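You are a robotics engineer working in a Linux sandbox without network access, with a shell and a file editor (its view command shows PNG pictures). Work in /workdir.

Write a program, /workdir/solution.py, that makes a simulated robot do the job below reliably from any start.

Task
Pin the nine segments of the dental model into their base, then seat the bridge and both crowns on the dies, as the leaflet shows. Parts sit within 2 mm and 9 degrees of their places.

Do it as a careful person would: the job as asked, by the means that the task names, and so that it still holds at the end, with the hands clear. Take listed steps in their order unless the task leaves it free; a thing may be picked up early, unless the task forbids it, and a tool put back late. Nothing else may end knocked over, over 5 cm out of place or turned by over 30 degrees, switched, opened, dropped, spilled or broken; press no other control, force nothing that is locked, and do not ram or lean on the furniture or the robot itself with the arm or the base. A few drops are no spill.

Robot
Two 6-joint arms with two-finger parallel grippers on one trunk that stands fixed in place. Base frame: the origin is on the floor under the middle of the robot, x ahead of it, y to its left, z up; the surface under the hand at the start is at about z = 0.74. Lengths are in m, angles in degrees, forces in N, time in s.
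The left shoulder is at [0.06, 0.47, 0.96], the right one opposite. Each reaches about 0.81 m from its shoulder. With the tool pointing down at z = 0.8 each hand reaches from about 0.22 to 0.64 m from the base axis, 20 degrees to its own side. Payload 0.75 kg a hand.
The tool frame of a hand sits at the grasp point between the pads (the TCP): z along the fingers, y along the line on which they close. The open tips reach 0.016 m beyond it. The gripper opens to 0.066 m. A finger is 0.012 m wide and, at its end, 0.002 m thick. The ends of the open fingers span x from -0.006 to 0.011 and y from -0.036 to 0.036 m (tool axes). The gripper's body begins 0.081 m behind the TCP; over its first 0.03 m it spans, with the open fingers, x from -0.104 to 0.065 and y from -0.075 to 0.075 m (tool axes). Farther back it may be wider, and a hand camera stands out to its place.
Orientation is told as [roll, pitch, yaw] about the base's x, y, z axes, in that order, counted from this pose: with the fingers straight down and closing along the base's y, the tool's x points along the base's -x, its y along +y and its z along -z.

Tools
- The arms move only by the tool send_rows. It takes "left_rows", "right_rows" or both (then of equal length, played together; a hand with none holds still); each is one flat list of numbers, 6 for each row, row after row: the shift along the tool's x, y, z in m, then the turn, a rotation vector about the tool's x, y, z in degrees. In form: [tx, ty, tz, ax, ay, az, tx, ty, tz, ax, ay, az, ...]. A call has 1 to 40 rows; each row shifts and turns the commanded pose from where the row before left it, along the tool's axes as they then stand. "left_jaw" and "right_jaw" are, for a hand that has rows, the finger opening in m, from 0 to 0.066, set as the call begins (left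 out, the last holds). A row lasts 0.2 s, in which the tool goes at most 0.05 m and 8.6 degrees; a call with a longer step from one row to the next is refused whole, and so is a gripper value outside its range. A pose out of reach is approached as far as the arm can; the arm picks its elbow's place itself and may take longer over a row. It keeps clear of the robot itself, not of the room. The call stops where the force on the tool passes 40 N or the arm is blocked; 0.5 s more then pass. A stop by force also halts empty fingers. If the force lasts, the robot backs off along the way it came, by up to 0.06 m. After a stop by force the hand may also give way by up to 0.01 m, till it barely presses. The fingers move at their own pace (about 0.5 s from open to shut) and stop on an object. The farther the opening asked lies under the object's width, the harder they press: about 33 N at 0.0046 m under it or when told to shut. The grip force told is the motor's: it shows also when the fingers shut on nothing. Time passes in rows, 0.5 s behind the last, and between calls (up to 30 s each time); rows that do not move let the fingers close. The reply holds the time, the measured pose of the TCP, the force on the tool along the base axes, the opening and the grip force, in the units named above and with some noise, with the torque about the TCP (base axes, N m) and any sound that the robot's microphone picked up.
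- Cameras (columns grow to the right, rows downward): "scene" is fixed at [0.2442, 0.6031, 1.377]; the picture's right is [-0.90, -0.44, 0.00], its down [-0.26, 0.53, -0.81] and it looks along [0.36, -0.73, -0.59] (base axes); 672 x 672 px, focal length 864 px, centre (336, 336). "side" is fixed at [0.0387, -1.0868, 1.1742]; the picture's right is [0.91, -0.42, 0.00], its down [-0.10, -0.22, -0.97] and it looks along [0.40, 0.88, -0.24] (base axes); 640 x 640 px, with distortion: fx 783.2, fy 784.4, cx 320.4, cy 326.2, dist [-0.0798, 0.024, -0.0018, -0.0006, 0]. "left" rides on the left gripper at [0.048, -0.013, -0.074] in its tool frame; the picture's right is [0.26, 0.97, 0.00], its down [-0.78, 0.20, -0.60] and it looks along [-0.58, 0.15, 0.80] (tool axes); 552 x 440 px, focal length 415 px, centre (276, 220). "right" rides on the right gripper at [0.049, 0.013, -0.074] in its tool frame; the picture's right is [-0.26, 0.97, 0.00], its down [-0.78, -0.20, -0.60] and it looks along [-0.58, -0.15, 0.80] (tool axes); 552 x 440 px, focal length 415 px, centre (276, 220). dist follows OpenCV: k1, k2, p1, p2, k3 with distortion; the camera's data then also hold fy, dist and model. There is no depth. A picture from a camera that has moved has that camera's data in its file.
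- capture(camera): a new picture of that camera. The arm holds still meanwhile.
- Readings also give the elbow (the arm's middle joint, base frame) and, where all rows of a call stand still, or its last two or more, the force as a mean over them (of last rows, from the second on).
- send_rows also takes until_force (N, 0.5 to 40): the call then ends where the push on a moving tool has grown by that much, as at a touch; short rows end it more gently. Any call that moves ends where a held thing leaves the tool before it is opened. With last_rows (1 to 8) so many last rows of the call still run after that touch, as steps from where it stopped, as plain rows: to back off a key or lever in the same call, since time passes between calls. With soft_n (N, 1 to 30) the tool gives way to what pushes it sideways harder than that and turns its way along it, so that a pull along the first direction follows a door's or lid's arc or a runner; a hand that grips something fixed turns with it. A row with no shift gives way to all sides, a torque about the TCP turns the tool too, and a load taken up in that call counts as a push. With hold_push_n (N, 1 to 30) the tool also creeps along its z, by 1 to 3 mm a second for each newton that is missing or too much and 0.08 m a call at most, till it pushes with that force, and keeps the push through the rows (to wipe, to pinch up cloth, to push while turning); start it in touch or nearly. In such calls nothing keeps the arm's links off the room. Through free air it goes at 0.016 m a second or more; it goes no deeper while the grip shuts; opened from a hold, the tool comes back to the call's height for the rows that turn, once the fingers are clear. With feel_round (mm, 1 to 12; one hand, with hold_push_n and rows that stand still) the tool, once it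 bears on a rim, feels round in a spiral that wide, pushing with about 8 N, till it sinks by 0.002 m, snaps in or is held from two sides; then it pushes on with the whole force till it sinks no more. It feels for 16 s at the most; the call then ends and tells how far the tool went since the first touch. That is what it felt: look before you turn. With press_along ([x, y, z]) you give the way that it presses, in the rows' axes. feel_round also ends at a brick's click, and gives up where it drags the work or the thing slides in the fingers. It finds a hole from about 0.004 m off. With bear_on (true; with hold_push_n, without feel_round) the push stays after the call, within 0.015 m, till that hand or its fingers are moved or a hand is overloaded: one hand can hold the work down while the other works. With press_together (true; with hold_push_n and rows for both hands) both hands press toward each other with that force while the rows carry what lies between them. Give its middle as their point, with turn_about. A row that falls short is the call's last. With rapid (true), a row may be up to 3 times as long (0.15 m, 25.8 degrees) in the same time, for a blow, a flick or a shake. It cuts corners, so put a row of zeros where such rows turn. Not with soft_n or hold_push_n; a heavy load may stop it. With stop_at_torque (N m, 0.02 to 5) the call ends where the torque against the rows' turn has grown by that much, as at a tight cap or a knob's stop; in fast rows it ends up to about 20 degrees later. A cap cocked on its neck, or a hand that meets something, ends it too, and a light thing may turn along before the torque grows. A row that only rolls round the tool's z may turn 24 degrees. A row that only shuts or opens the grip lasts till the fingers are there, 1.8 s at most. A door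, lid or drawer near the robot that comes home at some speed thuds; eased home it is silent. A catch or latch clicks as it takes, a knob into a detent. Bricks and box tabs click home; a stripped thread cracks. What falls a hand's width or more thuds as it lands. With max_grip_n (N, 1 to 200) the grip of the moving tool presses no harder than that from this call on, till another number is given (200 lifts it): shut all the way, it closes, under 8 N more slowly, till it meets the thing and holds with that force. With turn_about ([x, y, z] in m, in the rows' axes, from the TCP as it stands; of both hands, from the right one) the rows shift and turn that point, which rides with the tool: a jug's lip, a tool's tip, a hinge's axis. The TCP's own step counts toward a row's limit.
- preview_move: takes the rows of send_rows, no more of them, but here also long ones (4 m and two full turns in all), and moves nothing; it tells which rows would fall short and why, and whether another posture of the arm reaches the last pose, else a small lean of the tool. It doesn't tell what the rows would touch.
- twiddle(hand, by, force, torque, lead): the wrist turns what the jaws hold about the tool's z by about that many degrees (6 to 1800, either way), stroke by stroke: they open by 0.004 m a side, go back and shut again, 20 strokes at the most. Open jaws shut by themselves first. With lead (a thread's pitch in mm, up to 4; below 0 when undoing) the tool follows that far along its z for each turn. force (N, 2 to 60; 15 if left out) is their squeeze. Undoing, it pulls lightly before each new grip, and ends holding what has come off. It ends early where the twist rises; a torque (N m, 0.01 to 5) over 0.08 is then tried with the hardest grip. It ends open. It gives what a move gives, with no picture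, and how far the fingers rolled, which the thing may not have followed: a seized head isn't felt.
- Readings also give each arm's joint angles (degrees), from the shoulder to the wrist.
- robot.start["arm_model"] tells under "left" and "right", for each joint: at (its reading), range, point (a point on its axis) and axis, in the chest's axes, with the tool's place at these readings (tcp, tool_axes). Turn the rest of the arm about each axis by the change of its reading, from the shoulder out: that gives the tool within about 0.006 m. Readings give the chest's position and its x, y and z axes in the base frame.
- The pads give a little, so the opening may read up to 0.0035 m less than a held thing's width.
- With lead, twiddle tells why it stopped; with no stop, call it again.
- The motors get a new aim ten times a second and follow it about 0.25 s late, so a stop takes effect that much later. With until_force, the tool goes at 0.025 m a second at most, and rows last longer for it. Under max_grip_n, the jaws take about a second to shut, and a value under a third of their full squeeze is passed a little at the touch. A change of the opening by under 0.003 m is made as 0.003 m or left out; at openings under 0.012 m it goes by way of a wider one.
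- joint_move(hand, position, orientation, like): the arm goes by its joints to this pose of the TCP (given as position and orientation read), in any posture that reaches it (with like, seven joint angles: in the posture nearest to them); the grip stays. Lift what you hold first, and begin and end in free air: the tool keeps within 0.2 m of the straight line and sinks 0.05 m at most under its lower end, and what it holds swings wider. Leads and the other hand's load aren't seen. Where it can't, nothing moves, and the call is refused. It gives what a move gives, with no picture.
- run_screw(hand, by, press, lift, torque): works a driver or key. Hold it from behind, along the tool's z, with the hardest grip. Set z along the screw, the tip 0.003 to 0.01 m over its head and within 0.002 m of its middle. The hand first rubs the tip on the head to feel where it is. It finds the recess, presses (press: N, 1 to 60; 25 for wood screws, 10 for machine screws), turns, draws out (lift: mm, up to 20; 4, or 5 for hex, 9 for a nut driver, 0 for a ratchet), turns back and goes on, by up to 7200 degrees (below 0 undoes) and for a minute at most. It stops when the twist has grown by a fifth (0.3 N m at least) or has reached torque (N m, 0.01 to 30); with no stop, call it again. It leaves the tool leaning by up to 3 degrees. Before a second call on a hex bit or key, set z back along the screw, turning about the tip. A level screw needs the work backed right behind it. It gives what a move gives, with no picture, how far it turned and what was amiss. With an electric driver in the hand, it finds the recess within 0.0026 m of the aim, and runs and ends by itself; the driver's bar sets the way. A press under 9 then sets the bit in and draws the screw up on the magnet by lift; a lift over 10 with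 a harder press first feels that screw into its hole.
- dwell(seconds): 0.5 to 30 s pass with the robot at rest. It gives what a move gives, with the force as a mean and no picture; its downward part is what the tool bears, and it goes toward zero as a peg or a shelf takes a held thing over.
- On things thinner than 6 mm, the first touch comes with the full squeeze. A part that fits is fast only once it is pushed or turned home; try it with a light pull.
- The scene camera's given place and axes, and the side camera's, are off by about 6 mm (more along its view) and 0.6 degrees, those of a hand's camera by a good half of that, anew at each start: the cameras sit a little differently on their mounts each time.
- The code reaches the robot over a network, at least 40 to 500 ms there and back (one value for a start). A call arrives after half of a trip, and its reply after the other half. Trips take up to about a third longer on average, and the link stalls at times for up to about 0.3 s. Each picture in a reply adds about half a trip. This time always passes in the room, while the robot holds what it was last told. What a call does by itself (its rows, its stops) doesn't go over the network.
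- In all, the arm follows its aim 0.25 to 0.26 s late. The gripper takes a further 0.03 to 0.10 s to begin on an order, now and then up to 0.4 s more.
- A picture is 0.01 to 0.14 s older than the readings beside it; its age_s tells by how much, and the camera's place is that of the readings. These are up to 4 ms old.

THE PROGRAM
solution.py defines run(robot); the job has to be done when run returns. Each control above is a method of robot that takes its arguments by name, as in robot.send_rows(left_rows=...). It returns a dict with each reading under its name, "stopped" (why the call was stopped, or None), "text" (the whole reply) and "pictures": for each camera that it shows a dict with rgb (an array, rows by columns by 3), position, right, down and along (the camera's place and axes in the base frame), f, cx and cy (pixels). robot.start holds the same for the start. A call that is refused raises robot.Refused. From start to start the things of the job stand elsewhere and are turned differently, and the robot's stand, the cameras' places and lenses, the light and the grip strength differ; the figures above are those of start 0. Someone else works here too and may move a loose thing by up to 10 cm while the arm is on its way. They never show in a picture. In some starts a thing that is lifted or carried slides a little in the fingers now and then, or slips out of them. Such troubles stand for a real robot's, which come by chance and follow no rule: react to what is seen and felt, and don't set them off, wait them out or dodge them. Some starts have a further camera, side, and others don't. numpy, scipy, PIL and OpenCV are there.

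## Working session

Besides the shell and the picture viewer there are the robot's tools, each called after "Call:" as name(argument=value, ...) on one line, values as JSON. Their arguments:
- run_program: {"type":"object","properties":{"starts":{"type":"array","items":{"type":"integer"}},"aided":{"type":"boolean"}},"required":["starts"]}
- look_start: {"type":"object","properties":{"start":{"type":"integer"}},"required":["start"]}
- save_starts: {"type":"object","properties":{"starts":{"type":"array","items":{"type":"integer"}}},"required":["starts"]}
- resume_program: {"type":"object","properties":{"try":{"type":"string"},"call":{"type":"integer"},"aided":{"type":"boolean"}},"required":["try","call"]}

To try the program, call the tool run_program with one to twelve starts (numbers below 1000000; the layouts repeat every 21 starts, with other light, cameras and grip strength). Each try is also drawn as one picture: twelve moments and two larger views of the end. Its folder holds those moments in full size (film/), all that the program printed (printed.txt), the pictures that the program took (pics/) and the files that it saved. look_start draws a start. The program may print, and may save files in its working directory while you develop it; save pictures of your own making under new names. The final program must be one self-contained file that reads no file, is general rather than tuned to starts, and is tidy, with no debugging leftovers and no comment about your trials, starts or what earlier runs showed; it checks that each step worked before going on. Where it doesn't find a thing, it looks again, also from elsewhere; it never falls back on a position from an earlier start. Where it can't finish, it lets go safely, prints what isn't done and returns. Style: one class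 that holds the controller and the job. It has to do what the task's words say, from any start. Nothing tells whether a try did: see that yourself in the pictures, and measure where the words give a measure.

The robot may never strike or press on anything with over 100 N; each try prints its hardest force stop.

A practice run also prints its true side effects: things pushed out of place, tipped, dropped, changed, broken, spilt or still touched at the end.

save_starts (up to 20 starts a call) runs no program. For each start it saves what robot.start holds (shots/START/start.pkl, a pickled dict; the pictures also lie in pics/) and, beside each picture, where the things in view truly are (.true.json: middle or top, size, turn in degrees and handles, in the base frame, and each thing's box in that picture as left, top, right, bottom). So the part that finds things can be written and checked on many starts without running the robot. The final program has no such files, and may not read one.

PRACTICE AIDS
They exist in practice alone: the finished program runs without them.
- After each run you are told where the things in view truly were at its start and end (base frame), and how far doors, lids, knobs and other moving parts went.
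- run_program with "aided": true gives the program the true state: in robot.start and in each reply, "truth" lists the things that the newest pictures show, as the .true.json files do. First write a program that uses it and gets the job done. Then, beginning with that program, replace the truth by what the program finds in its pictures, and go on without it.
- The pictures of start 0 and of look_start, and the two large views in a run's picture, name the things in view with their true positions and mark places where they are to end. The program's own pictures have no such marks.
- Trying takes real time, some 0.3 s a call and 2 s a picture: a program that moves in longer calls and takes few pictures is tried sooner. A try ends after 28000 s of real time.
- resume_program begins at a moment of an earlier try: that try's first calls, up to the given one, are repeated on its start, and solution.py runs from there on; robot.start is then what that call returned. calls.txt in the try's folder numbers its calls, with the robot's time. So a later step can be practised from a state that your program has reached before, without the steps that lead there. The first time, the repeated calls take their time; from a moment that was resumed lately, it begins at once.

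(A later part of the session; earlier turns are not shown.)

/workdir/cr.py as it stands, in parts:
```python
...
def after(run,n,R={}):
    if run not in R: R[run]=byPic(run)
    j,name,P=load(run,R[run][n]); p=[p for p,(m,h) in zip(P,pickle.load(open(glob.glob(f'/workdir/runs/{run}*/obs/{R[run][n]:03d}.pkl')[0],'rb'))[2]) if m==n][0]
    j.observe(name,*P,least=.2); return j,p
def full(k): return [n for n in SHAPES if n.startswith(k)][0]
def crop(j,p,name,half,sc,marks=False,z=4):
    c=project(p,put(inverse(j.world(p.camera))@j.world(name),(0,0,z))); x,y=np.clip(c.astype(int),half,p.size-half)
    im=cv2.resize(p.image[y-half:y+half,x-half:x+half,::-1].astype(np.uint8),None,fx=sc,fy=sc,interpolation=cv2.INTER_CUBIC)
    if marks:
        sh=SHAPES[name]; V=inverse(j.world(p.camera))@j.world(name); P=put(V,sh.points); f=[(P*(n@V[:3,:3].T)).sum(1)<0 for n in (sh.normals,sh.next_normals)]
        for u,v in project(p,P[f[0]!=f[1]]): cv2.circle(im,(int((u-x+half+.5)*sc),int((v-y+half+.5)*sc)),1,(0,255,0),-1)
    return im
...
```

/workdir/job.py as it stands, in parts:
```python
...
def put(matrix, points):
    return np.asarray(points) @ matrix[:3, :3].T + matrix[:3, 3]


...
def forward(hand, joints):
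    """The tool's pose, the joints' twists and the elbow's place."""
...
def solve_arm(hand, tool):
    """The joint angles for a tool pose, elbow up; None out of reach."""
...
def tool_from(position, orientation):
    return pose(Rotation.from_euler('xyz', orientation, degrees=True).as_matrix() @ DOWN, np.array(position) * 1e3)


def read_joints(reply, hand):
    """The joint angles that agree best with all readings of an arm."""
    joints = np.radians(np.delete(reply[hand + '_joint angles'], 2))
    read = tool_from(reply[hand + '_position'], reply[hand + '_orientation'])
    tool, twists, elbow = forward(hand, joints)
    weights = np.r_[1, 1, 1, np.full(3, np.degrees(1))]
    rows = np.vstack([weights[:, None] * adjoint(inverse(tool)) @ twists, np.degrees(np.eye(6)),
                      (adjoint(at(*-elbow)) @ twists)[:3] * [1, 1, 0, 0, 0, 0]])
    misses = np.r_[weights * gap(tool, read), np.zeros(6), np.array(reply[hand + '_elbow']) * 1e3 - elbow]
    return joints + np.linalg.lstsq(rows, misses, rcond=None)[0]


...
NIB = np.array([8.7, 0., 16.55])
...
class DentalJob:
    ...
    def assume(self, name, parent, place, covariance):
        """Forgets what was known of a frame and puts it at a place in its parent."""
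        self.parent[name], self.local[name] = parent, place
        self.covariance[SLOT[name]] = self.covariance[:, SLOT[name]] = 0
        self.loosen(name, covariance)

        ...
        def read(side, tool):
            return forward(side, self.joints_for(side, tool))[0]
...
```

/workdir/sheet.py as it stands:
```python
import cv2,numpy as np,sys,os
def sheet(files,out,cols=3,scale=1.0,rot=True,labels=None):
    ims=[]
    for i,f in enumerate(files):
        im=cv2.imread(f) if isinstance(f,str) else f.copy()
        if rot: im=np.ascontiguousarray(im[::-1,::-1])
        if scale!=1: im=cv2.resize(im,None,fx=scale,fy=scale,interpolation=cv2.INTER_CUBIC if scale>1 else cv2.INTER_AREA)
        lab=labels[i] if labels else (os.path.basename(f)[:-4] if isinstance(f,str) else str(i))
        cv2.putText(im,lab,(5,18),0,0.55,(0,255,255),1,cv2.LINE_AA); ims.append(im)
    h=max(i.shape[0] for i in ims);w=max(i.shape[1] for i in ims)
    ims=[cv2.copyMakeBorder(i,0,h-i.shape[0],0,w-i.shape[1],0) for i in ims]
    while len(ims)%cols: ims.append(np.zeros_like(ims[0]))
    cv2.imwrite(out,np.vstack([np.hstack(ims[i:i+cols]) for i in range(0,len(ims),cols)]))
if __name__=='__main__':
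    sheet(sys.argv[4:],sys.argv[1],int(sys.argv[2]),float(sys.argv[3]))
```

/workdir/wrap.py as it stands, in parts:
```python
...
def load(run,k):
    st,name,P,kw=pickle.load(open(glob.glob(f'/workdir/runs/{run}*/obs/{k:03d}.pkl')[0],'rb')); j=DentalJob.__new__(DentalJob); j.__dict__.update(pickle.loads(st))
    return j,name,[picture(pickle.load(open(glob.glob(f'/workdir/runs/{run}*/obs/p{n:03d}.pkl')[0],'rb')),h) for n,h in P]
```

```bash
cd /workdir && cat lg.sh; awk '/== canine/,/== purple/' runs/039_start19/full.txt | head -75 | cut -c1-110 | tr '\n' ';' | sed 's/   */ /g'; echo; echo; awk '/== bare/,0' runs/039_start19/full.txt | cut -c1-110 | tr '\n' ';' | sed 's/   */ /g'; echo; echo;  awk '/== green/,0' runs/039_start20/full.txt | head -24| cut -c1-110 | tr '\n' ';' | sed 's/   */ /g'
```

```text
#!/bin/bash
# lg.sh run part [part2]: compact log of a part
awk -v p="== $2" 'index($0,"== ")==1{on=index($0,p)==1} on' runs/$1*/full.txt | grep -v "^  File\|^    [a-z~^]\+[ .(_~^]" | sed -E 's/ +/ /g; s/ [0-9.]+s$//; s/\[ /[/g; s/ \]/]/g' | awk '/^ m[0-9]/{printf "%s;",$0;m=1;next} {if(m)print "";m=0;print}'
== canine call 164 t 167.1; o42 c170l left 0.74/363 [ 0.9 -0. -0.2] [0.1 0.2 0.4] 0.2s; shown canine 0.96/66; cost 4.958838770330903; o43 c176l left 0.96/300 [-0.1 0.4 -0.4] [-0.1 -0.1 -0.2] 0.2s; shown canine 0.98/122; m177 l [ 0.3 -1.4 1.3] 0.7; m178 l [ 0.1 -2.5 1.1] 0.4; o44 c179l left 0.94/349 [-0.2 0.6 0.4] [-0.1 0.1 0.1] 0.3s; shown canine 0.98/127; m181 l [-0. 0.3 0. ] 0.5; m183 l [-0.4 0.4 0.4] 0.4; o45 c185l left 0.91/350 [ 0.4 -0.2 -0.4] [-0. -0.1 -0.2] 0.2s; shown canine 0.97/128; grip miss [-0.44 1.54 -0.43]; m186 l [-0.4 -0.5 -0.5] 0.5; m188 l [-0.3 0.4 0.2] 0.5; o46 c190l left 0.92/351 [-0.1 -0.3 0.3] [-0. 0. -0.1] 0.2s; shown canine 0.96/127; grip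 miss [-0.83 1.21 -0.79]; m191 l [-0. -0.4 0.2] 0.3; m193 l [ 0.1 -0.1 -0.8] 0.2; m195 l [-0. -0.1 -0.3] 0.2; m197 l [-0.2 0.6 -0.4] 0.4; o47 c199l left 0.93/351 [ 0. 0.2 -0.4] [-0. -0.1 -0.1] 0.3s; shown canine 0.98/127; grip miss [-1.01 1.32 -0.58]; m200 l [-0.5 -0.5 0.3] 0.3; m202 l [ 0. -0.3 -0.5] 0.1; o48 c204l left 0.87/349 [ 0.2 0. -0.1] [-0. 0.1 -0. ] 0.3s; shown canine 0.93/128; grip miss [-0.77 0.61 -1.19]; m205 l [ 0.1 -0.2 0.3] 0.2; m207 l [-0.5 -0.1 0.1] 0.2; o49 c209l left 0.90/350 [-0.3 -0.2 0.3] [-0. 0. 0.] 0.2s; shown canine 0.96/127; grip miss [-1.14 0.43 -0.84]; m210 l [0.6 0.8 0.2] 0.2; m212 l [-0.1 0. 0.1] 0.4; o50 c214l left 0.92/352 [ 0.1 0.1 -0.1] [-0. -0.1 0. ] 0.2s; shown canine 0.97/127; grip miss [-0.85 1.16 -0.53]; m215 l [ 0.3 0.3 -0.1] 0.2; m217 l [ 0.1 -0.6 -0.1] 0.2; o51 c219l left 0.88/349 [-0.2 0.1 -0.5] [-0. 0. -0.1] 0.2s; shown canine 0.92/127; grip miss [-1.23 0.78 -0.89];Trying again: the fingers get no hold on the canine segment.; m221 l [-0.3 0.8 -1.1] 0.2; m222 l [0.7 0.5 0.1] 0.4; o52 c228l left 0.74/360 [-0.3 -0.6 0.2] [0.1 0.4 0. ] 0.3s; shown canine 0.97/66; cost 4.969142945112397; o53 c234l left 0.98/311 [-0.2 0.5 -0.1] [-0.1 -0.1 0. ] 0.2s; shown canine 0.97/122; m235 l [-0.1 1.2 0.2] 0.4; m236 l [0. 0.1 0.4] 0.4; o54 c237l left 0.93/350 [-0.1 -0.1 0.1] [-0. 0. -0.] 0.2s; shown canine 0.99/127; m238 l [0.4 0.4 0.1] 0.3; m239 l [-0.3 -0. -0.1] 0.4; o55 c241l left 0.93/350 [-0.1 0.1 -0.2] [-0. -0. 0.] 0.2s; shown canine 0.98/128; grip miss [ 0.97 1.09 -0.25]; m242 l [-0.1 -0.3 -0.9] 0.3; m244 l [ 0.4 0.3 -0.2] 0.2; o56 c246l left 0.91/346 [ 0.3 0. -0.1] [-0. -0. -0.] 0.2s; shown canine 0.95/128; grip miss [-0.46 0.07 -0.77]; m247 l [ 0.1 -0.2 0.3] 0.1; m249 l [-0.2 -0.3 -0. ] 0.4; o57 c251l left 0.88/346 [ 0.1 0.3 -0.1] [ 0.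 -0.1 -0. ] 0.2s; shown canine 0.93/128; grip miss [-0.83 0.56 -0.96]; m252 l [-0. -0.1 0.3] 0.1;

== bare call 549 t 542.7; o134 c554r right 0.97/296 [ 0.7 -1. -0.2] [-0.2 0.4 0.2] 0.3s; shown bare 1.00/58; cost 3.0713492909238638; o135 c559r right 0.97/156 [-0.8 0.2 -0.7] [-0. 0. 0.1] 0.2s; shown bare 0.95/103; m560 r [1.3 1.1 0.5] 0.5; m561 r [1.1 0.8 0.9] 0.3; o136 c562r right 0.94/219 [-0.5 -0. -0.4] [ 0.1 -0.3 0.1] 0.2s; shown bare 0.99/107; m563 r [ 0.1 0.7 -0.9] 0.4; m564 r [-0.1 0.4 -0.8] 0.1; m566 r [ 0. 0. -0.8] 0.2; m568 r [ 0. -0.4 0.1] 0.3; o137 c570r right 0.97/239 [-0.4 0.2 -0.3] [0. 0. 0.1] 0.2s; shown bare 0.97/108; grip miss [ 0.01 -0.95 0.48]; width 13.799999999999999 15.148872419678202 0; m572 r [ 0.1 0.1 -0.9] 0.3; m573 r [ 0.2 -0.1 -0.4] 0.3; o138 c574r bare 0.94/121 [ 0.2 -0.2 0.2] [ 1.1 -1.5 0.4] 0.2s; o139 c585l base 0.90/442 [1.5 0.3 0.4] [-0.1 -0.1 0.1] 0.3s; o140 c584r base 0.88/241 [ 0.1 0.1 -0. ] [ 0. -0.2 -0. ] 0.2s; o141 c584r+585l bare FAIL 0.28/165 [0. 0. 0.] [0. 0. 0.] 0.3s; o142 c584r+585l bare FAIL 0.30/167 [0. 0. 0.] [0. 0. 0.] 0.3s; o143 c584r+585l bare FAIL 0.44/162 [0. 0. 0.] [0. 0. 0.] 0.5s;Trying again: the bare ridge segment is not to be seen at its seat.; m587 r [ 0.6 -0.2 2.1] 0.1; m588 r [-0.1 -0.9 -0.5] 0.3; o144 c589r bare FAIL 0.34/126 [0. 0. 0.] [0. 0. 0.] 0.2s; o145 c589r bare FAIL 0.41/107 [0. 0. 0.] [0. 0. 0.] 0.2s; o146 c589r bare FAIL 0.41/107 [0. 0. 0.] [0. 0. 0.] 0.3s; o147 c599l base 0.88/444 [-1. 0.1 -0.3] [ 0. 0.2 -0.2] 0.3s; o148 c598r base 0.92/225 [ 0.1 0.4 -0.2] [ 0.1 -0. -0. ] 0.3s; o149 c598r+599l bare 0.52/156 [-0.9 -1. 0.5] [-0.1 -3.4 19.7] 0.3s; o150 c598r+599l bare FAIL 0.42/163 [0. 0. 0.] [0. 0. 0.] 0.3s; o151 c598r+599l bare 0.84/156 [-1.1 -1. 0.4] [-1.5 -1.5 30.5] 0.3s; at seat [ 4.48 -2.62 32.04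] [-1.73 -1.25 30.14];Trying again: a pose is out of the right arm's reach.; m601 r [-1.3 -0.3 -0.3] 0.4; m602 r [-1.3 -0.5 -0.7] 0.5; o152 c603r bare 0.95/120 [ 0.4 -0.1 -0.4] [-0.2 0.3 0.6] 0.2s;Trying again: a pose is out of the right arm's reach.; o153 c604r bare 0.95/119 [ 0.1 -0. -0.2] [0. 0. 0.1] 0.2s;Trying again: a pose is out of the right arm's reach.; o154 c605r bare 0.97/120 [ 0.1 -0. -0.1] [0.1 0.1 0.1] 0.2s;Trying again: a pose is out of the right arm's reach.; o155 c606r bare 0.97/120 [-0. 0. 0.] [-0. -0.1 -0. ] 0.1s;Trying again: a pose is out of the right arm's reach.;Giving up: the bare ridge segment could not be fitted.; m616 r [-0.7 -0.3 -0.3] 0.2;Not done: bare ridge segment, blue die, red die, green die, back molar segment, silver bridge, gold crown, whi;

== green call 563 t 565.6; o176 c568l left 0.97/205 [-2.6 1.1 0.7] [0. 0.2 0.2] 0.2s; shown green 0.93/90; cost 6.244320372629927; o177 c575l left 0.96/184 [ 0.5 -2.3 0.4] [0.1 0.2 0.8] 0.2s; shown green 0.95/133;Trying again: a pose is out of the left arm's reach.; m578 l [-0.3 -0.8 -2.8] 0.5; m579 l [ 0.5 -1.3 -1.3] 0.3; o178 c586l left 0.98/206 [-0.5 0.1 -0. ] [-0.1 0.1 -0.3] 0.2s; shown green 0.97/89; cost 6.241170506124401; o179 c593l left 0.96/178 [ 0.4 -1.3 0.2] [-0. 0.1 0.7] 0.2s; shown green 0.94/128;Trying again: a pose is out of the left arm's reach.; m596 l [-0.2 -1.1 -2.3] 0.5; m597 l [-0.3 0.1 -2.6] 0.4; o180 c604l left 0.99/206 [-0.5 0.4 -0.2] [-0.1 0. -0.4] 0.2s; shown green 0.97/89; cost 6.240330464604459; o181 c611l left 0.94/203 [ 0.7 -1.7 0.4] [0. 0.1 0.8] 0.2s; shown green 0.93/148;Trying again: a pose is out of the left arm's reach.; m614 l [-0.8 -1.2 -2. ] 0.6;
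```

```bash
cd /workdir && cat > an14.py <<'E'
from wrap import *
run,h=sys.argv[1],sys.argv[2]
L={n:(k,kw,r) for n,k,kw,r in pickle.load(open(f'runs/{run}/calls.pkl','rb'))}
for k in range(int(sys.argv[3]),int(sys.argv[4])):
    j,name,P=load(run,k); st,_,PP,_=pickle.load(open(f'runs/{run}/obs/{k:03d}.pkl','rb')); n=PP[0][0]
    F=lambda q:put(forward(h,q)[0],NIB)
    a,b=[read_joints(L[i][2],h) if h+'_position' in L[i][2] else None for i in(n-2,n-1)]
    if a is None or b is None: continue
    print(k,n,'rest',F(b)-F(a),np.degrees(b-a),'slip',F(j.joints[h])-F(b),'mount',j.mount[h][:3,3],'cmd-q',np.degrees(solve_arm(h,j.command[h])-b),'lean',j.leaning[h])
print(np.degrees(j.trail[h]))
E
python3 an14.py 039_start19 left 45 58
```

```text
45 185 rest [-0.45  0.94 -1.21] [-0.09  0.08  0.02  0.62 -0.04 -0.39] slip [0. 0. 0.] mount [ 48.54 -12.44 -74.98] cmd-q [ 0.13 -1.26 -0.42 -0.67 -0.22  0.19] lean [ 0.2 -0.2 -0.2  0.2  0.2 -0.2]
46 190 rest [-0.86  0.97 -0.72] [ 0.01 -0.    0.04  0.73  0.14 -0.59] slip [0. 0. 0.] mount [ 48.43 -12.47 -74.89] cmd-q [ 0.07 -1.16 -0.51 -0.83 -0.17  0.63] lean [ 0.2 -0.2 -0.2  0.2  0.2 -0.2]
47 199 rest [-0.69  0.67 -0.59] [-0.    0.01  0.    0.72  0.09 -0.59] slip [0. 0. 0.] mount [ 48.35 -12.42 -74.91] cmd-q [ 0.1  -1.18 -0.5  -0.84 -0.04  0.6 ] lean [ 0.2 -0.2 -0.2  0.2  0.2 -0.2]
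48 204 rest [-0.87  0.63 -0.87] [-0.01  0.03  0.    0.78  0.04 -0.71] slip [0. 0. 0.] mount [ 48.3  -12.34 -74.97] cmd-q [ 0.08 -1.22 -0.46 -1.08 -0.04  0.92] lean [ 0.2 -0.2 -0.2  0.2  0.2 -0.2]
49 209 rest [-0.71  0.89 -0.74] [-0.    0.02  0.03  0.62  0.12 -0.49] slip [0. 0. 0.] mount [ 48.25 -12.4  -74.96] cmd-q [ 0.07 -1.19 -0.52 -0.74 -0.07  0.52] lean [ 0.2 -0.2 -0.2  0.2  0.2 -0.2]
50 214 rest [-0.72  1.05 -0.7 ] [-0.02  0.    0.01  0.87  0.14 -0.81] slip [0. 0. 0.] mount [ 48.28 -12.45 -74.95] cmd-q [ 0.11 -1.16 -0.47 -1.24 -0.13  1.07] lean [ 0.2 -0.2 -0.2  0.2  0.2 -0.2]
51 219 rest [-1.22  1.54 -1.26] [-0.11 -0.05  0.28  0.39 -0.23 -0.56] slip [0. 0. 0.] mount [ 48.27 -12.59 -75.03] cmd-q [ 0.21 -1.11 -0.78 -0.56  0.32  0.6 ] lean [ 0.2 -0.2 -0.2  0.2  0.2 -0.2]
52 228 rest [-0.59 -0.56  0.68] [-0.03 -0.01 -0.18  0.43  0.28 -0.23] slip [0. 0. 0.] mount [ 48.26 -12.53 -75.07] cmd-q [-0.31 -1.51 -1.05 -0.23  0.14  0.04] lean [-1. -1. -1.  1.  1. -1.]
53 234 rest [-0.1  0.3 -0.4] [ 0.    0.03  0.07 -0.22 -0.02  0.18] slip [0. 0. 0.] mount [ 48.25 -12.48 -74.98] cmd-q [ 0.32 -0.36  0.01 -1.02 -0.03  1.02] lean [ 1.  1.  1. -1. -1.  1.]
54 237 rest [ 0.44 -1.11 -6.71] [-0.52  0.63  1.01 -4.65 -2.72  4.5 ] slip [0. 0. 0.] mount [ 48.23 -12.47 -74.93] cmd-q [-0.23 -0.27  0.02 -0.88 -0.02  1.16] lean [-1.  1.  1. -1. -1.  1.]
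55 241 rest [ 1.42  1.21 -0.28] [-0.23  0.06 -0.03 -0.08 -0.03  0.3 ] slip [0. 0. 0.] mount [ 48.19 -12.48 -74.97] cmd-q [ 0.31 -1.17 -0.41 -0.48 -0.05  0.26] lean [ 0.2 -0.2 -0.2  0.2  0.2 -0.2]
56 246 rest [-0.9  -0.55 -0.63] [ 0.    0.02  0.06  0.23 -0.28  0.03] slip [0. 0. 0.] mount [ 48.13 -12.58 -74.94] cmd-q [ 0.05 -1.23 -0.47 -0.58  0.14  0.29] lean [ 0.2 -0.2 -0.2  0.2  0.2 -0.2]
57 251 rest [-0.45  0.74 -0.97] [-0.    0.09 -0.02  0.48  0.12 -0.32] slip [0. 0. 0.] mount [ 48.19 -12.51 -74.91] cmd-q [ 0.09 -1.26 -0.45 -0.72 -0.1   0.56] lean [ 0.2 -0.2 -0.2  0.2  0.2 -0.2]
[ 0.02 -1.31 -0.38 -0.31 -0.02  0.34  0.36  0.87  0.44  0.26  0.21  0.34]
```

```bash
cd /workdir && cat > an15.py <<'E'
from wrap import *
run,h=sys.argv[1],sys.argv[2]; prev=None
for n,k,kw,r in pickle.load(open(f'runs/{run}/calls.pkl','rb')):
    if h+'_position' not in r: continue
    q=read_joints(r,h)
    if int(sys.argv[3])<=n<=int(sys.argv[4]) and kw.get('hand')==h:
        c=solve_arm(h,tool_from(kw['position'],kw['orientation'])); print(n,'dq',np.degrees(q-prev),'cmd-q',np.degrees(c-q),'q',np.degrees(q).round(0))
    prev=q
E
python3 an15.py 039_start19 left 177 204
```

```text
177 dq [ 0.17  1.   -0.95  1.07  1.16 -0.31] cmd-q [ 0.42 -0.31 -0.9   0.02  0.23 -0.44] q [ 53.  27. 111. -59.  24.  89.]
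178 dq [-0.3   0.84  0.57 -3.57 -1.94  2.83] cmd-q [-0.39 -0.48  0.36 -1.11 -0.54  0.92] q [ 53.  28. 112. -63.  22.  92.]
180 dq [-0.02  0.    0.23  0.29 -0.34 -0.61] cmd-q [ 0.16 -1.59 -0.58 -0.38  0.08  0.39] q [ 53.  28. 112. -62.  22.  92.]
181 dq [ 0.23 -0.21 -0.62  1.7   2.02 -1.41] cmd-q [ 0.46 -1.6  -1.01  0.56  0.4  -0.49] q [ 53.  28. 112. -61.  24.  90.]
182 dq [ 0.03 -0.01 -0.05  0.4  -0.03 -0.42] cmd-q [-0.22 -0.6  -0.16 -0.41 -0.12  0.15] q [ 53.  28. 112. -60.  24.  90.]
183 dq [-0.26  0.76  0.59 -3.56 -1.42  3.15] cmd-q [-0.51 -0.4   0.26 -0.84 -0.79  0.83] q [ 53.  29. 112. -64.  23.  93.]
184 dq [-0.09  0.08  0.02  0.62 -0.04 -0.39] cmd-q [ 0.13 -1.26 -0.42 -0.67 -0.22  0.19] q [ 53.  29. 112. -63.  23.  93.]
186 dq [ 0.32 -0.71 -0.73  3.45  1.29 -3.13] cmd-q [ 0.46 -1.7  -0.74 -0.58  0.24  0.55] q [ 53.  28. 111. -60.  24.  89.]
187 dq [ 0.08  0.07 -0.14 -0.07 -0.22  0.1 ] cmd-q [-0.32 -0.64 -0.11 -0.02  0.04 -0.16] q [ 53.  28. 111. -60.  24.  90.]
188 dq [-0.68  0.43  1.09 -3.68 -2.06  3.01] cmd-q [-0.17 -0.24  0.08 -1.45  0.    1.67] q [ 53.  29. 112. -64.  22.  93.]
189 dq [ 0.01 -0.    0.04  0.73  0.14 -0.59] cmd-q [ 0.07 -1.16 -0.51 -0.83 -0.17  0.63] q [ 53.  29. 112. -63.  22.  92.]
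191 dq [ 0.6  -0.66 -0.96  3.13  2.26 -2.42] cmd-q [ 0.48 -1.66 -0.81 -0.45  0.42  0.36] q [ 53.  28. 112. -60.  24.  90.]
192 dq [ 0.   -0.01 -0.01  0.22  0.15 -0.2 ] cmd-q [-0.17 -0.52 -0.26 -0.47 -0.19  0.37] q [ 53.  28. 112. -60.  24.  89.]
193 dq [-0.43  0.86  0.83 -4.78 -2.22  4.21] cmd-q [-0.31 -0.48  0.18 -0.64 -0.24  0.5 ] q [ 53.  29. 112. -64.  22.  94.]
194 dq [-0.01  0.    0.05 -0.5  -0.04  0.8 ] cmd-q [ 0.23 -1.52 -0.48 -0.02  0.03 -0.38] q [ 53.  29. 112. -65.  22.  94.]
195 dq [ 0.62 -0.7  -1.01  4.83  2.64 -4.38] cmd-q [ 0.34 -1.8  -0.63 -0.56  0.01  0.3 ] q [ 53.  28. 111. -60.  25.  90.]
196 dq [-0.02 -0.18  0.06 -0.49  0.04  0.58] cmd-q [-0.11 -0.37 -0.3  -0.06 -0.02 -0.09] q [ 53.  28. 111. -60.  25.  91.]
197 dq [-0.69  0.65  1.4  -5.22 -3.09  4.17] cmd-q [-0.18 -0.29 -0.27  0.45  0.23 -0.36] q [ 53.  29. 113. -66.  22.  95.]
198 dq [-0.    0.01  0.    0.72  0.09 -0.59] cmd-q [ 0.1  -1.18 -0.5  -0.84 -0.04  0.6 ] q [ 53.  29. 113. -65.  22.  94.]
200 dq [ 0.81 -0.54 -1.28  4.15  2.84 -3.53] cmd-q [ 0.17 -1.71 -0.83  0.25 -0.03 -0.35] q [ 54.  28. 112. -61.  24.  91.]
201 dq [ 0.01 -0.01 -0.04  0.58  0.17 -0.52] cmd-q [-0.17 -0.55 -0.22 -0.97 -0.21  0.86] q [ 54.  28. 112. -60.  25.  90.]
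202 dq [-0.71  0.78  0.8  -4.15 -2.67  3.48] cmd-q [-0.35 -0.48  0.21 -0.91 -0.34  0.81] q [ 53.  29. 112. -64.  22.  94.]
203 dq [-0.01  0.03  0.    0.78  0.04 -0.71] cmd-q [ 0.08 -1.22 -0.46 -1.08 -0.04  0.92] q [ 53.  29. 112. -64.  22.  93.]
```

```bash
cd /workdir && python3 - <<'E'
from wrap import *
for n,k,kw,r in pickle.load(open(f'runs/039_start19/calls.pkl','rb')):
    if 570<=n<=602 and 'right_grip_width' in r: print(n,k[:6],kw.get('hand','')[:1],r['t'],r['right_grip_width'],r['right_grasp_force'],end=' | ')
E
cat v.py; cat cr.py; ls runs/039_start19/obs/d5[78]*
```

```text
571 send_r  566.7 0.0138 21.9 | 572 joint_ r 567.6 0.0138 22.1 | 573 joint_ r 568.5 0.0138 21.7 | 575 joint_ l 570.8 0.0138 21.8 | 576 joint_ l 572.0 0.0138 21.7 | 577 dwell  573.1 0.0138 21.8 | 578 joint_ r 574.1 0.0138 22.1 | 579 joint_ r 575.3 0.0128 22.2 | 580 joint_ r 576.5 0.0128 22.0 | 581 joint_ r 577.7 0.0128 22.1 | 582 joint_ r 578.6 0.0128 21.7 | 583 dwell  579.7 0.0128 22.1 | 586 joint_ r 582.6 0.0128 21.8 | 587 joint_ r 583.5 0.0128 21.9 | 588 joint_ r 584.4 0.0128 22.6 | 590 joint_ r 587.4 0.0128 22.0 | 591 joint_ r 588.6 0.0128 21.5 | 592 joint_ l 589.5 0.0128 21.6 | 593 dwell  590.7 0.0128 22.2 | 594 joint_ r 591.9 0.0128 22.1 | 595 joint_ r 593.2 0.0128 21.2 | 596 joint_ r 594.1 0.0128 21.6 | 597 dwell  595.2 0.0128 21.8 | 600 joint_ r 598.1 0.0128 22.5 | 601 joint_ r 599.0 0.0128 22.1 | 602 joint_ r 600.0 0.0128 21.8 | """v.py run scale half n1 n2 ... : crops of observed pictures round their marks (r prefix = raw)"""
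import sys,glob,pickle,cv2,numpy as np
from sheet import sheet
run,sc,half=sys.argv[1],float(sys.argv[2]),int(sys.argv[3]); d=glob.glob(f'/workdir/runs/{run}*')[0]; ims=[]; cols=4
A=[a for a in sys.argv[4:] if not a.startswith('c')]; cols=int(([a[1:] for a in sys.argv[4:] if a.startswith('c')] or [4])[0])
for a in A:
    n=int(a.lstrip('r')); raw=cv2.resize(pickle.load(open(f'{d}/obs/p{n:03d}.pkl','rb'))['rgb'][...,::-1],None,fx=2,fy=2,interpolation=cv2.INTER_CUBIC); im=cv2.imread(f'{d}/obs/d{n:03d}.jpg')
    if im is None: im=raw
    try: c=np.load(f'{d}/obs/c{n:03d}.npy')*2
    except Exception: c=np.array([552,290])
    x,y=np.clip(c.astype(int),2*half,[1104-2*half,880-2*half]); ims.append((raw if a[0]=='r' else im)[y-2*half:y+2*half,x-2*half:x+2*half])
sheet(ims,'/workdir/tmp/a.png',cols,sc/2,labels=A)
"""cr.py run scale half  name:pic ... : crops round a thing (raw, turned upright)"""
from dv import *
from wrap import load
from sheet import sheet
def byPic(run):
    R={}
    for f in sorted(glob.glob(f'/workdir/runs/{run}*/obs/[0-9]*.pkl')):
        k=int(os.path.basename(f)[:3]); st,name,P,kw=pickle.load(open(f,'rb'))
        for n,h in P: R[n]=k
    return R
def after(run,n,R={}):
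    if run not in R: R[run]=byPic(run)
    j,name,P=load(run,R[run][n]); p=[p for p,(m,h) in zip(P,pickle.load(open(glob.glob(f'/workdir/runs/{run}*/obs/{R[run][n]:03d}.pkl')[0],'rb'))[2]) if m==n][0]
    j.observe(name,*P,least=.2); return j,p
def full(k): return [n for n in SHAPES if n.startswith(k)][0]
def crop(j,p,name,half,sc,marks=False,z=4):
    c=project(p,put(inverse(j.world(p.camera))@j.world(name),(0,0,z))); x,y=np.clip(c.astype(int),half,p.size-half)
    im=cv2.resize(p.image[y-half:y+half,x-half:x+half,::-1].astype(np.uint8),None,fx=sc,fy=sc,interpolation=cv2.INTER_CUBIC)
    if marks:
        sh=SHAPES[name]; V=inverse(j.world(p.camera))@j.world(name); P=put(V,sh.points); f=[(P*(n@V[:3,:3].T)).sum(1)<0 for n in (sh.normals,sh.next_normals)]
        for u,v in project(p,P[f[0]!=f[1]]): cv2.circle(im,(int((u-x+half+.5)*sc),int((v-y+half+.5)*sc)),1,(0,255,0),-1)
    return im
if __name__=='__main__':
    run,sc,half=sys.argv[1],int(sys.argv[2]),int(sys.argv[3]); ims=[]
    for a in sys.argv[4:]:
        k,n=a.rstrip('+').split(':'); j,p=after(run,int(n)); ims.append(crop(j,p,full(k),half,sc,a.endswith('+'),17 if 'die' in full(k) else 4))
    sheet(ims,'/workdir/tmp/a.png',max(1,1300//(2*half*sc)),1,labels=sys.argv[4:])
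runs/039_start19/obs/d570.jpg
runs/039_start19/obs/d574.jpg
runs/039_start19/obs/d584.jpg
runs/039_start19/obs/d585.jpg
runs/039_start19/obs/d589.jpg
```

```bash
cd /workdir && python3 v.py 039_start19 3 55 r574 r584 r585 r599 c4
```

```text
(no output)
```

View /workdir/tmp/a.png

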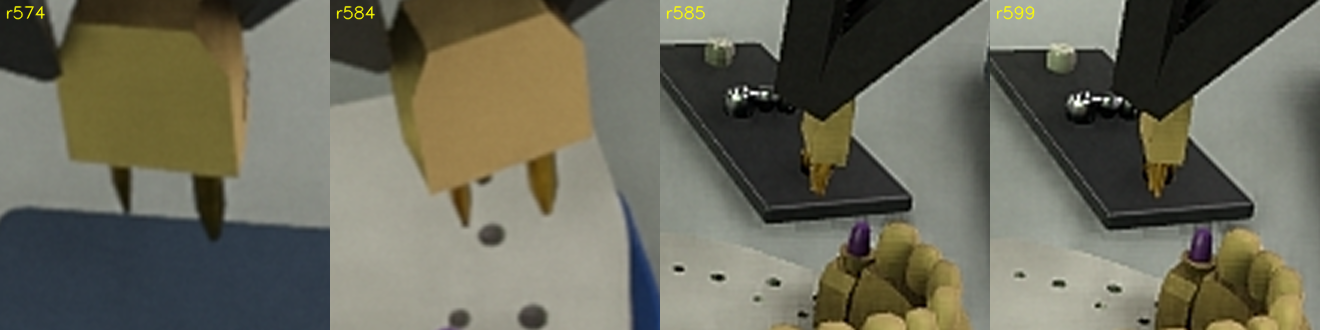

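```bash
cd /workdir && ./lg.sh 039_start1/ gold 2>/dev/null | head -0; awk '/== gold/,/== white/' runs/039_start1/full.txt | grep -v "^    m\|aim" | cut -c1-100 | tr '\n' ';' | sed 's/   */ /g; s/ [0-9.]*s;/;/g'; echo; echo; awk '/== silver/,0' runs/039_start0/full.txt | grep -v "^    m\|aim" | sed -n '14,45p' | cut -c1-100 | tr '\n' ';' | sed 's/   */ /g; s/ [0-9.]*s;/;/g'
```

```text
== gold call 818 t 772.0; o257 c826r tile 0.95/171 [ 0.1 -1.3 -2.1] [0. 0. 0.3]; shown gold 0.92/38; cost 1.5045236855354815; o258 c833r tile 0.94/147 [ 1.1 1.1 -0.1] [-0.1 0. 0.1]; shown gold 1.00/72; o259 c836r tile 0.88/149 [ 0.1 0. -0.1] [-0. -0.1 0. ]; shown gold 0.96/73; o260 c842r tile 0.88/149 [-0.2 0.5 0.1] [ 0. -0. 0.]; shown gold 0.91/74; grip miss [0.69 0.18 0.31]; width 8.7 10.082251888598211 0; o261 c846r gold 0.86/50 [-0.5 0.7 0.1] [ 0.1 -0.2 -0.1]; o262 c855l base 0.85/359 [1.1 0.4 0.3] [-0.1 0.1 0.2]; o263 c854r base 0.86/193 [-0.1 0.6 0.5] [0. 0. 0.2]; o264 c854r+855l gold 0.75/62 [-0.1 -0. -0.1] [ 0.1 -0.1 -0. ]; o265 c854r+855l gold 0.83/64 [-0.4 -0.2 -0.4] [ 0.2 -0.3 -0. ]; at seat [-0.65 -4.49 25. ] [ 0.19 -0.91 0.21]; o266 c869l base 0.89/306 [-0.1 0.1 -0. ] [-0. 0. -0.]; o267 c868r base 0.73/262 [ 0.1 0.4 -0.4] [0.3 0.1 0.2]; o268 c868r+869l gold 0.72/62 [0.1 0.1 0. ] [ 0.5 -0.8 -0. ]; o269 c868r+869l gold 0.73/62 [0.2 0.2 0. ] [ 0.7 -1.2 -0. ]; o270 c868r+869l gold 0.81/57 [1.3 0.6 0.8] [ 1.1 -1.8 -0. ]; at seat [0.27 0.66 7.46] [ 1.3 -1.79 -0.21]; enter [-0.41 0.96 -1.34]; o271 c881l base 0.88/294 [ 0. 0.2 -0.2] [-0. -0. -0.]; o272 c880r base 0.59/273 [-0.2 0.1 -0.4] [ 0. -0. -0.1]; o273 c880r+881l gold 0.82/45 [0.1 0. 0.1] [-0.5 0.7 0. ]; at seat [ 0. -0.91 4.13] [-0.73 0.66 0.03]; o274 c885l base 0.85/352 [ 0.1 0.2 -0.3] [ 0. -0.1 -0. ]; o275 c884r base 0.79/204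 [0.3 0. 0.2] [-0.1 -0. -0. ]; o276 c884r+885l gold 0.83/58 [ 0. -0. 0.1] [-0.1 0.2 0. ]; at seat [-3.43 -0.92 21.52] [-0.92 0.81 0.1 ]; o277 c894l base 0.89/303 [-0.3 -0.1 0.2] [-0.1 0. -0. ]; o278 c893r base 0.64/268 [-0.2 0.1 -0. ] [0.1 0. 0.1]; o279 c893r+894l gold 0.79/57 [0.1 0.1 0.2] [-0.2 0.5 0. ]; o280 c893r+894l gold 0.80/56 [0.2 0.1 0.2] [-0.5 1. 0. ]; at seat [-0.15 0.01 6.16] [-0.23 0.69 -0.22]; enter [-0.4 -1.04 -3.41]; o281 c898l base 0.87/292 [-0.1 -0.1 0.2] [-0.1 0. -0. ]; o282 c897r base 0.66/314 [0.2 0.4 0.1] [-0. 0. -0.]; o283 c897r+898l gold FAIL 0.47/39 [0. 0. 0.] [0. 0. 0.]; o284 c897r+898l gold FAIL 0.47/37 [0. 0. 0.] [0. 0. 0.]; o285 c897r+898l gold FAIL 0.39/36 [0. 0. 0.] [0. 0. 0.];Trying again: the gold crown is not to be seen at its seat.; o286 c902r gold 0.84/51 [-0.1 -0.1 -0.2] [-0.1 0.1 -0.1]; o287 c908l base 0.85/377 [ 0.3 0.1 -0.1] [-0. -0. -0.]; o288 c907r base 0.91/158 [ 0.3 -0. -0.2] [-0.1 -0.1 0.1]; o289 c907r+908l gold 0.77/58 [0.1 0.1 0.1] [-0.2 0.4 0. ]; o290 c907r+908l gold 0.80/58 [0.1 0. 0.2] [-0.5 0.8 0.1]; o291 c907r+908l gold 0.78/58 [0.1 0.1 0.2] [-0.5 0.9 0.1]; at seat [-4.51 -0.24 27.31] [-0.44 0.43 -0.14]; o292 c916l base 0.89/308 [-0.1 0.1 -0.3] [ 0. -0. -0.]; o293 c915r base 0.73/271 [-0.1 0.3 -0.2] [-0. -0. 0.1]; o294 c915r+916l gold 0.89/58 [-0. 0. -0.1] [-0. 0. -0.]; at seat [-0.3 -0.22 6.4 ] [ 0.24 0.16 -0.13]; enter [-0.58 -0.7 -4.05]; o295 c932l base 0.87/295 [ 0.2 -0.2 0.1] [-0.1 -0. 0. ]; o296 c931r base 0.64/313 [ 0.2 0.1 -0.2] [ 0.1 0.1 -0.1]; o297 c931r+932l gold FAIL 0.42/37 [0. 0. 0.] [0. 0. 0.]; o298 c931r+932l gold FAIL 0.34/38 [0. 0. 0.] [0. 0. 0.]; o299 c931r+932l gold FAIL 0.32/38 [0. 0. 0.] [0. 0. 0.];Trying again: the gold crown is not to be seen at its seat.; o300 c936r gold 0.92/51 [-0.1 -0.1 -0.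 ] [ 0.3 -0.6 0.1]; o301 c942l base 0.84/381 [-0.1 -0. 0. ] [-0. -0. -0.]; o302 c941r base 0.87/133 [ 0.3 -0.3 -0.1] [-0.1 -0.1 0.1]; o303 c941r+942l gold 0.78/59 [-0. -0. 0.] [-0.1 0.3 -0. ]; o304 c941r+942l gold 0.80/59 [-0. -0. 0.] [-0.3 0.7 -0. ]; o305 c941r+942l gold 0.85/58 [0.4 0.1 0.4] [-0.4 0.8 -0. ]; at seat [-6.14 0.71 27.93] [-0.15 0.25 -0.25]; o306 c950l base 0.87/308 [ 0.1 0. -0.1] [ 0. -0. 0.]; o307 c949r base 0.74/272 [-0.3 0.2 -0.2] [-0. -0. 0.1]; o308 c949r+950l gold 0.89/58 [ 0.1 0.1 -0. ] [ 0.2 -0.1 -0. ]; at seat [-0.81 0.45 6.24] [ 0.26 -0.28 -0.25]; enter [-0.08 0.32 -1.7 ]; o309 c958l base 0.87/298 [ 0.3 0.2 -0.3] [ 0.1 -0. 0. ]; o310 c957r base 0.70/287 [0.2 0.4 0. ] [ 0.2 0. -0.1]; o311 c957r+958l gold 0.78/43 [-0.1 -0. -0.1] [-0. 0.1 -0. ]; o312 c957r+958l gold 0.77/43 [-0.2 -0. -0.1] [-0. 0.1 -0. ]; o313 c957r+958l gold 0.77/43 [-0.3 -0.1 -0.2] [-0. 0.1 -0. ]; at seat [ 0.26 -0.03 3.12] [ 0.24 -0.04 0.18]; room 0.0; o314 c961l base 0.90/294 [-0.3 -0.3 0.4] [-0.1 0. -0. ]; o315 c960r base 0.70/294 [ 0.1 -0.1 -0.1] [-0.1 -0. -0. ]; o316 c960r+961l gold FAIL 0.49/39 [0. 0. 0.] [0. 0. 0.]; o317 c960r+961l gold 0.65/38 [ 0. -0.5 0. ] [ 0.1 -0.2 -0. ]; o318 c960r+961l gold 0.70/38 [ 0. -0.6 -0.1] [ 0.3 -0.4 -0. ]; at seat [ 0.38 -0.49 1.59] [ 0.69 -0.55 0.23]; free 1.5860590650202084; o319 c967l base 0.82/396 [ 0.1 -0.1 0. ] [-0. -0. 0.]; o320 c967l gold FAIL 0.48/23 [0. 0. 0.] [0. 0. 0.]; o321 c967l gold 0.51/24 [ 0.9 -0.5 -3.1] [0. 0. 0.]; o322 c967l gold 0.54/26 [ 0.9 -2.2 -1.9] [ 0.1 -0.5 -0. ]; SEATED gold crown [ 1.34 -0.92 -1.53] [ 0.7 -0.5 0.23]; ## pressing gold crown 967; o323 c977l base 0.81/405 [-0.2 -0.1 0.2] [-0.1 0. -0. ]; o324 c977l gold 0.72/26 [-0.2 0.1 0.3] [-0.1 -0.2 0.1]; o325 c977l gold 0.53/24 [-0.3 -0. -0.1] [-0. -0. -0.]; o326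 c977l gold 0.52/25 [-0.3 -0.3 0. ] [-0. -0.2 -0. ]; SEATED gold crown [-0.36 -0.09 0.26] [-0.06 -0.22 0.08];== white call 977 t 920.0;

 grip miss [ 0.21 -0.68 0.18]; width 9.0 10.076138150496956 0; o213 c748r silver 0.82/111 [ 0.2 -0.7 0.2] [ 0.8 -0.2 -1.4]; o214 c757l base 0.84/578 [ 0.4 0.9 -0.1] [ 0.1 -0. 0.1]; o215 c756r base 0.83/463 [ 0.7 -0. -0.1] [-0.1 -0. -0.2]; o216 c756r+757l silver 0.78/157 [ 0.1 0. -0.1] [-0.5 0.1 0.1]; o217 c756r+757l silver 0.79/157 [ 0.1 -0. -0.1] [-0.7 0.2 0.1]; o218 c756r+757l silver 0.79/156 [ 0.1 -0. -0.2] [-1.2 0.2 0.1]; at seat [-4.98 2.17 25.28] [-0.47 0.18 0.42]; o219 c769l base 0.84/560 [-0.1 -0.3 0.4] [-0. 0. -0.]; o220 c768r base 0.77/457 [ 0. 0.6 -0.3] [-0.1 0. -0.2]; o221 c768r+769l silver 0.72/154 [ 0. -0. -0.] [ 0.2 -0.2 -0.4]; o222 c768r+769l silver 0.71/154 [-0. -0. -0.] [-0. -0.1 -0.5]; o223 c768r+769l silver 0.74/155 [ 0. -0.1 -0. ] [-0.5 -0.3 -0.6]; at seat [0.43 0.43 6.89] [ 0.24 -0.09 -0.2 ]; enter [-0.71 -0.44 -3.43 -0.74 -0.54 -3.41]; o224 c777l base 0.85/537 [0.2 0. 0.1] [-0. -0. 0.]; o225 c776r base 0.72/455 [-0.2 -0.2 0.1] [-0.1 0.1 -0.2]; o226 c776r+777l silver 0.62/132 [0.1 0. 0. ] [ 0.3 -0.3 -0.2]; o227 c776r+777l silver 0.62/131 [0.1 0. 0. ] [ 0.5 -0.3 -0.2]; o228 c776r+777l silver 0.58/135 [-0. 0.1 -0.4] [ 3. -4. -0.6]; at seat [-0.25 -0.39 1.46] [-0.25 -0.19 0.45]; room 0.9579715082376021; free 1.4567896589616112; o229 c783l base 0.81/591 [-0.1 -0. 0.1] [-0. 0. -0.]; o230 c783l silver FAIL 0.45/43 [0. 0. 0.] [0. 0. 0.]; o231 c783l silver 0.57/43 [ 0.5 0.5 -3.4] [ 0. -3.7 -4.8]; o232 c783l silver 0.54/62 [ 0.5 3.1 -2.4] [ 0. -6.6 5.8]; SEATED silver bridge [ 0.21 0.13 -1.9 ] [-0.2 -3.9 -4.31]; ## pressing silver bridge 783; o233 c793l base 0.81/575 [ 0.1 0.1 -0.1] [ 0. -0.1 -0. ]; o234 c793l silver FAIL 0.45/44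 [0. 0. 0.] [0. 0. 0.];
```

```bash
cd /workdir && cat > cr2.py <<'E'
"""cr2.py scale half cols run:name:pic ... : crops round a part's seat (or own place with @), '+' draws the outline there"""
from cr import *
sc,half,cols=map(int,sys.argv[1:4]); ims=[]
for a in sys.argv[4:]:
    run,k,n=a.rstrip('+@').split(':'); j,p=after(run,int(n)); nm=full(k)
    if '@' not in a: j.assume(nm,'base',PARTS[nm].seat,IN_SEAT)
    ims.append(crop(j,p,nm,half,sc,'+' in a,17 if 'die' in nm else 4))
sheet(ims,'/workdir/tmp/a.png',cols,1,labels=[a.split(':',1)[1] for a in sys.argv[4:]])
E
R=039_start1/; python3 cr2.py 5 32 4 039_start1/:gold:897+ 039_start1/:gold:898+ 039_start1/:gold:967+ 039_start1/:gold:967 039_start0:silver:783+ 039_start0:silver:783 039_start0:silver:777+ 039_start0:silver:776+ 2>&1 | tail -3
```

```text
    j,name,P=load(run,R[run][n]); p=[p for p,(m,h) in zip(P,pickle.load(open(glob.glob(f'/workdir/runs/{run}*/obs/{R[run][n]:03d}.pkl')[0],'rb'))[2]) if m==n][0]
                      ~~~~~~^^^
KeyError: 897
```

View /workdir/tmp/a.png

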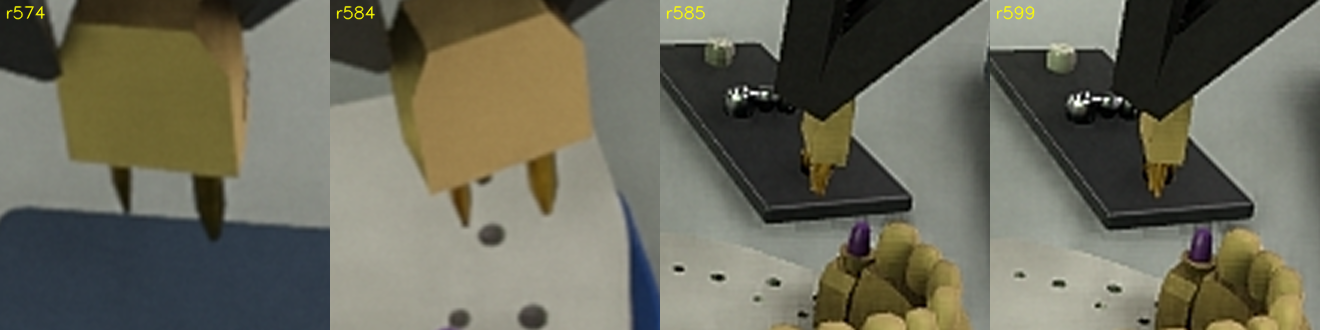

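```bash
cd /workdir && python3 - <<'E'
import re
for f in ('wrap.py','cr.py'):
    s=open(f).read(); s=s.replace("{run}*/obs","{run}/obs"); open(f,'w').write(s)
s=open('v.py').read(); open('v.py','w').write(s.replace("runs/{run}*'","runs/{run}'"))
s=open('lg.sh').read(); open('lg.sh','w').write(s.replace("runs/$1*/","runs/$1/"))
E
python3 cr2.py 5 32 4 039_start1:gold:897+ 039_start1:gold:898+ 039_start1:gold:967+ 039_start1:gold:967 039_start0:silver:783+ 039_start0:silver:783 039_start0:silver:777+ 039_start0:silver:776+ 2>&1 | tail -3
```

```text
(no output)
```

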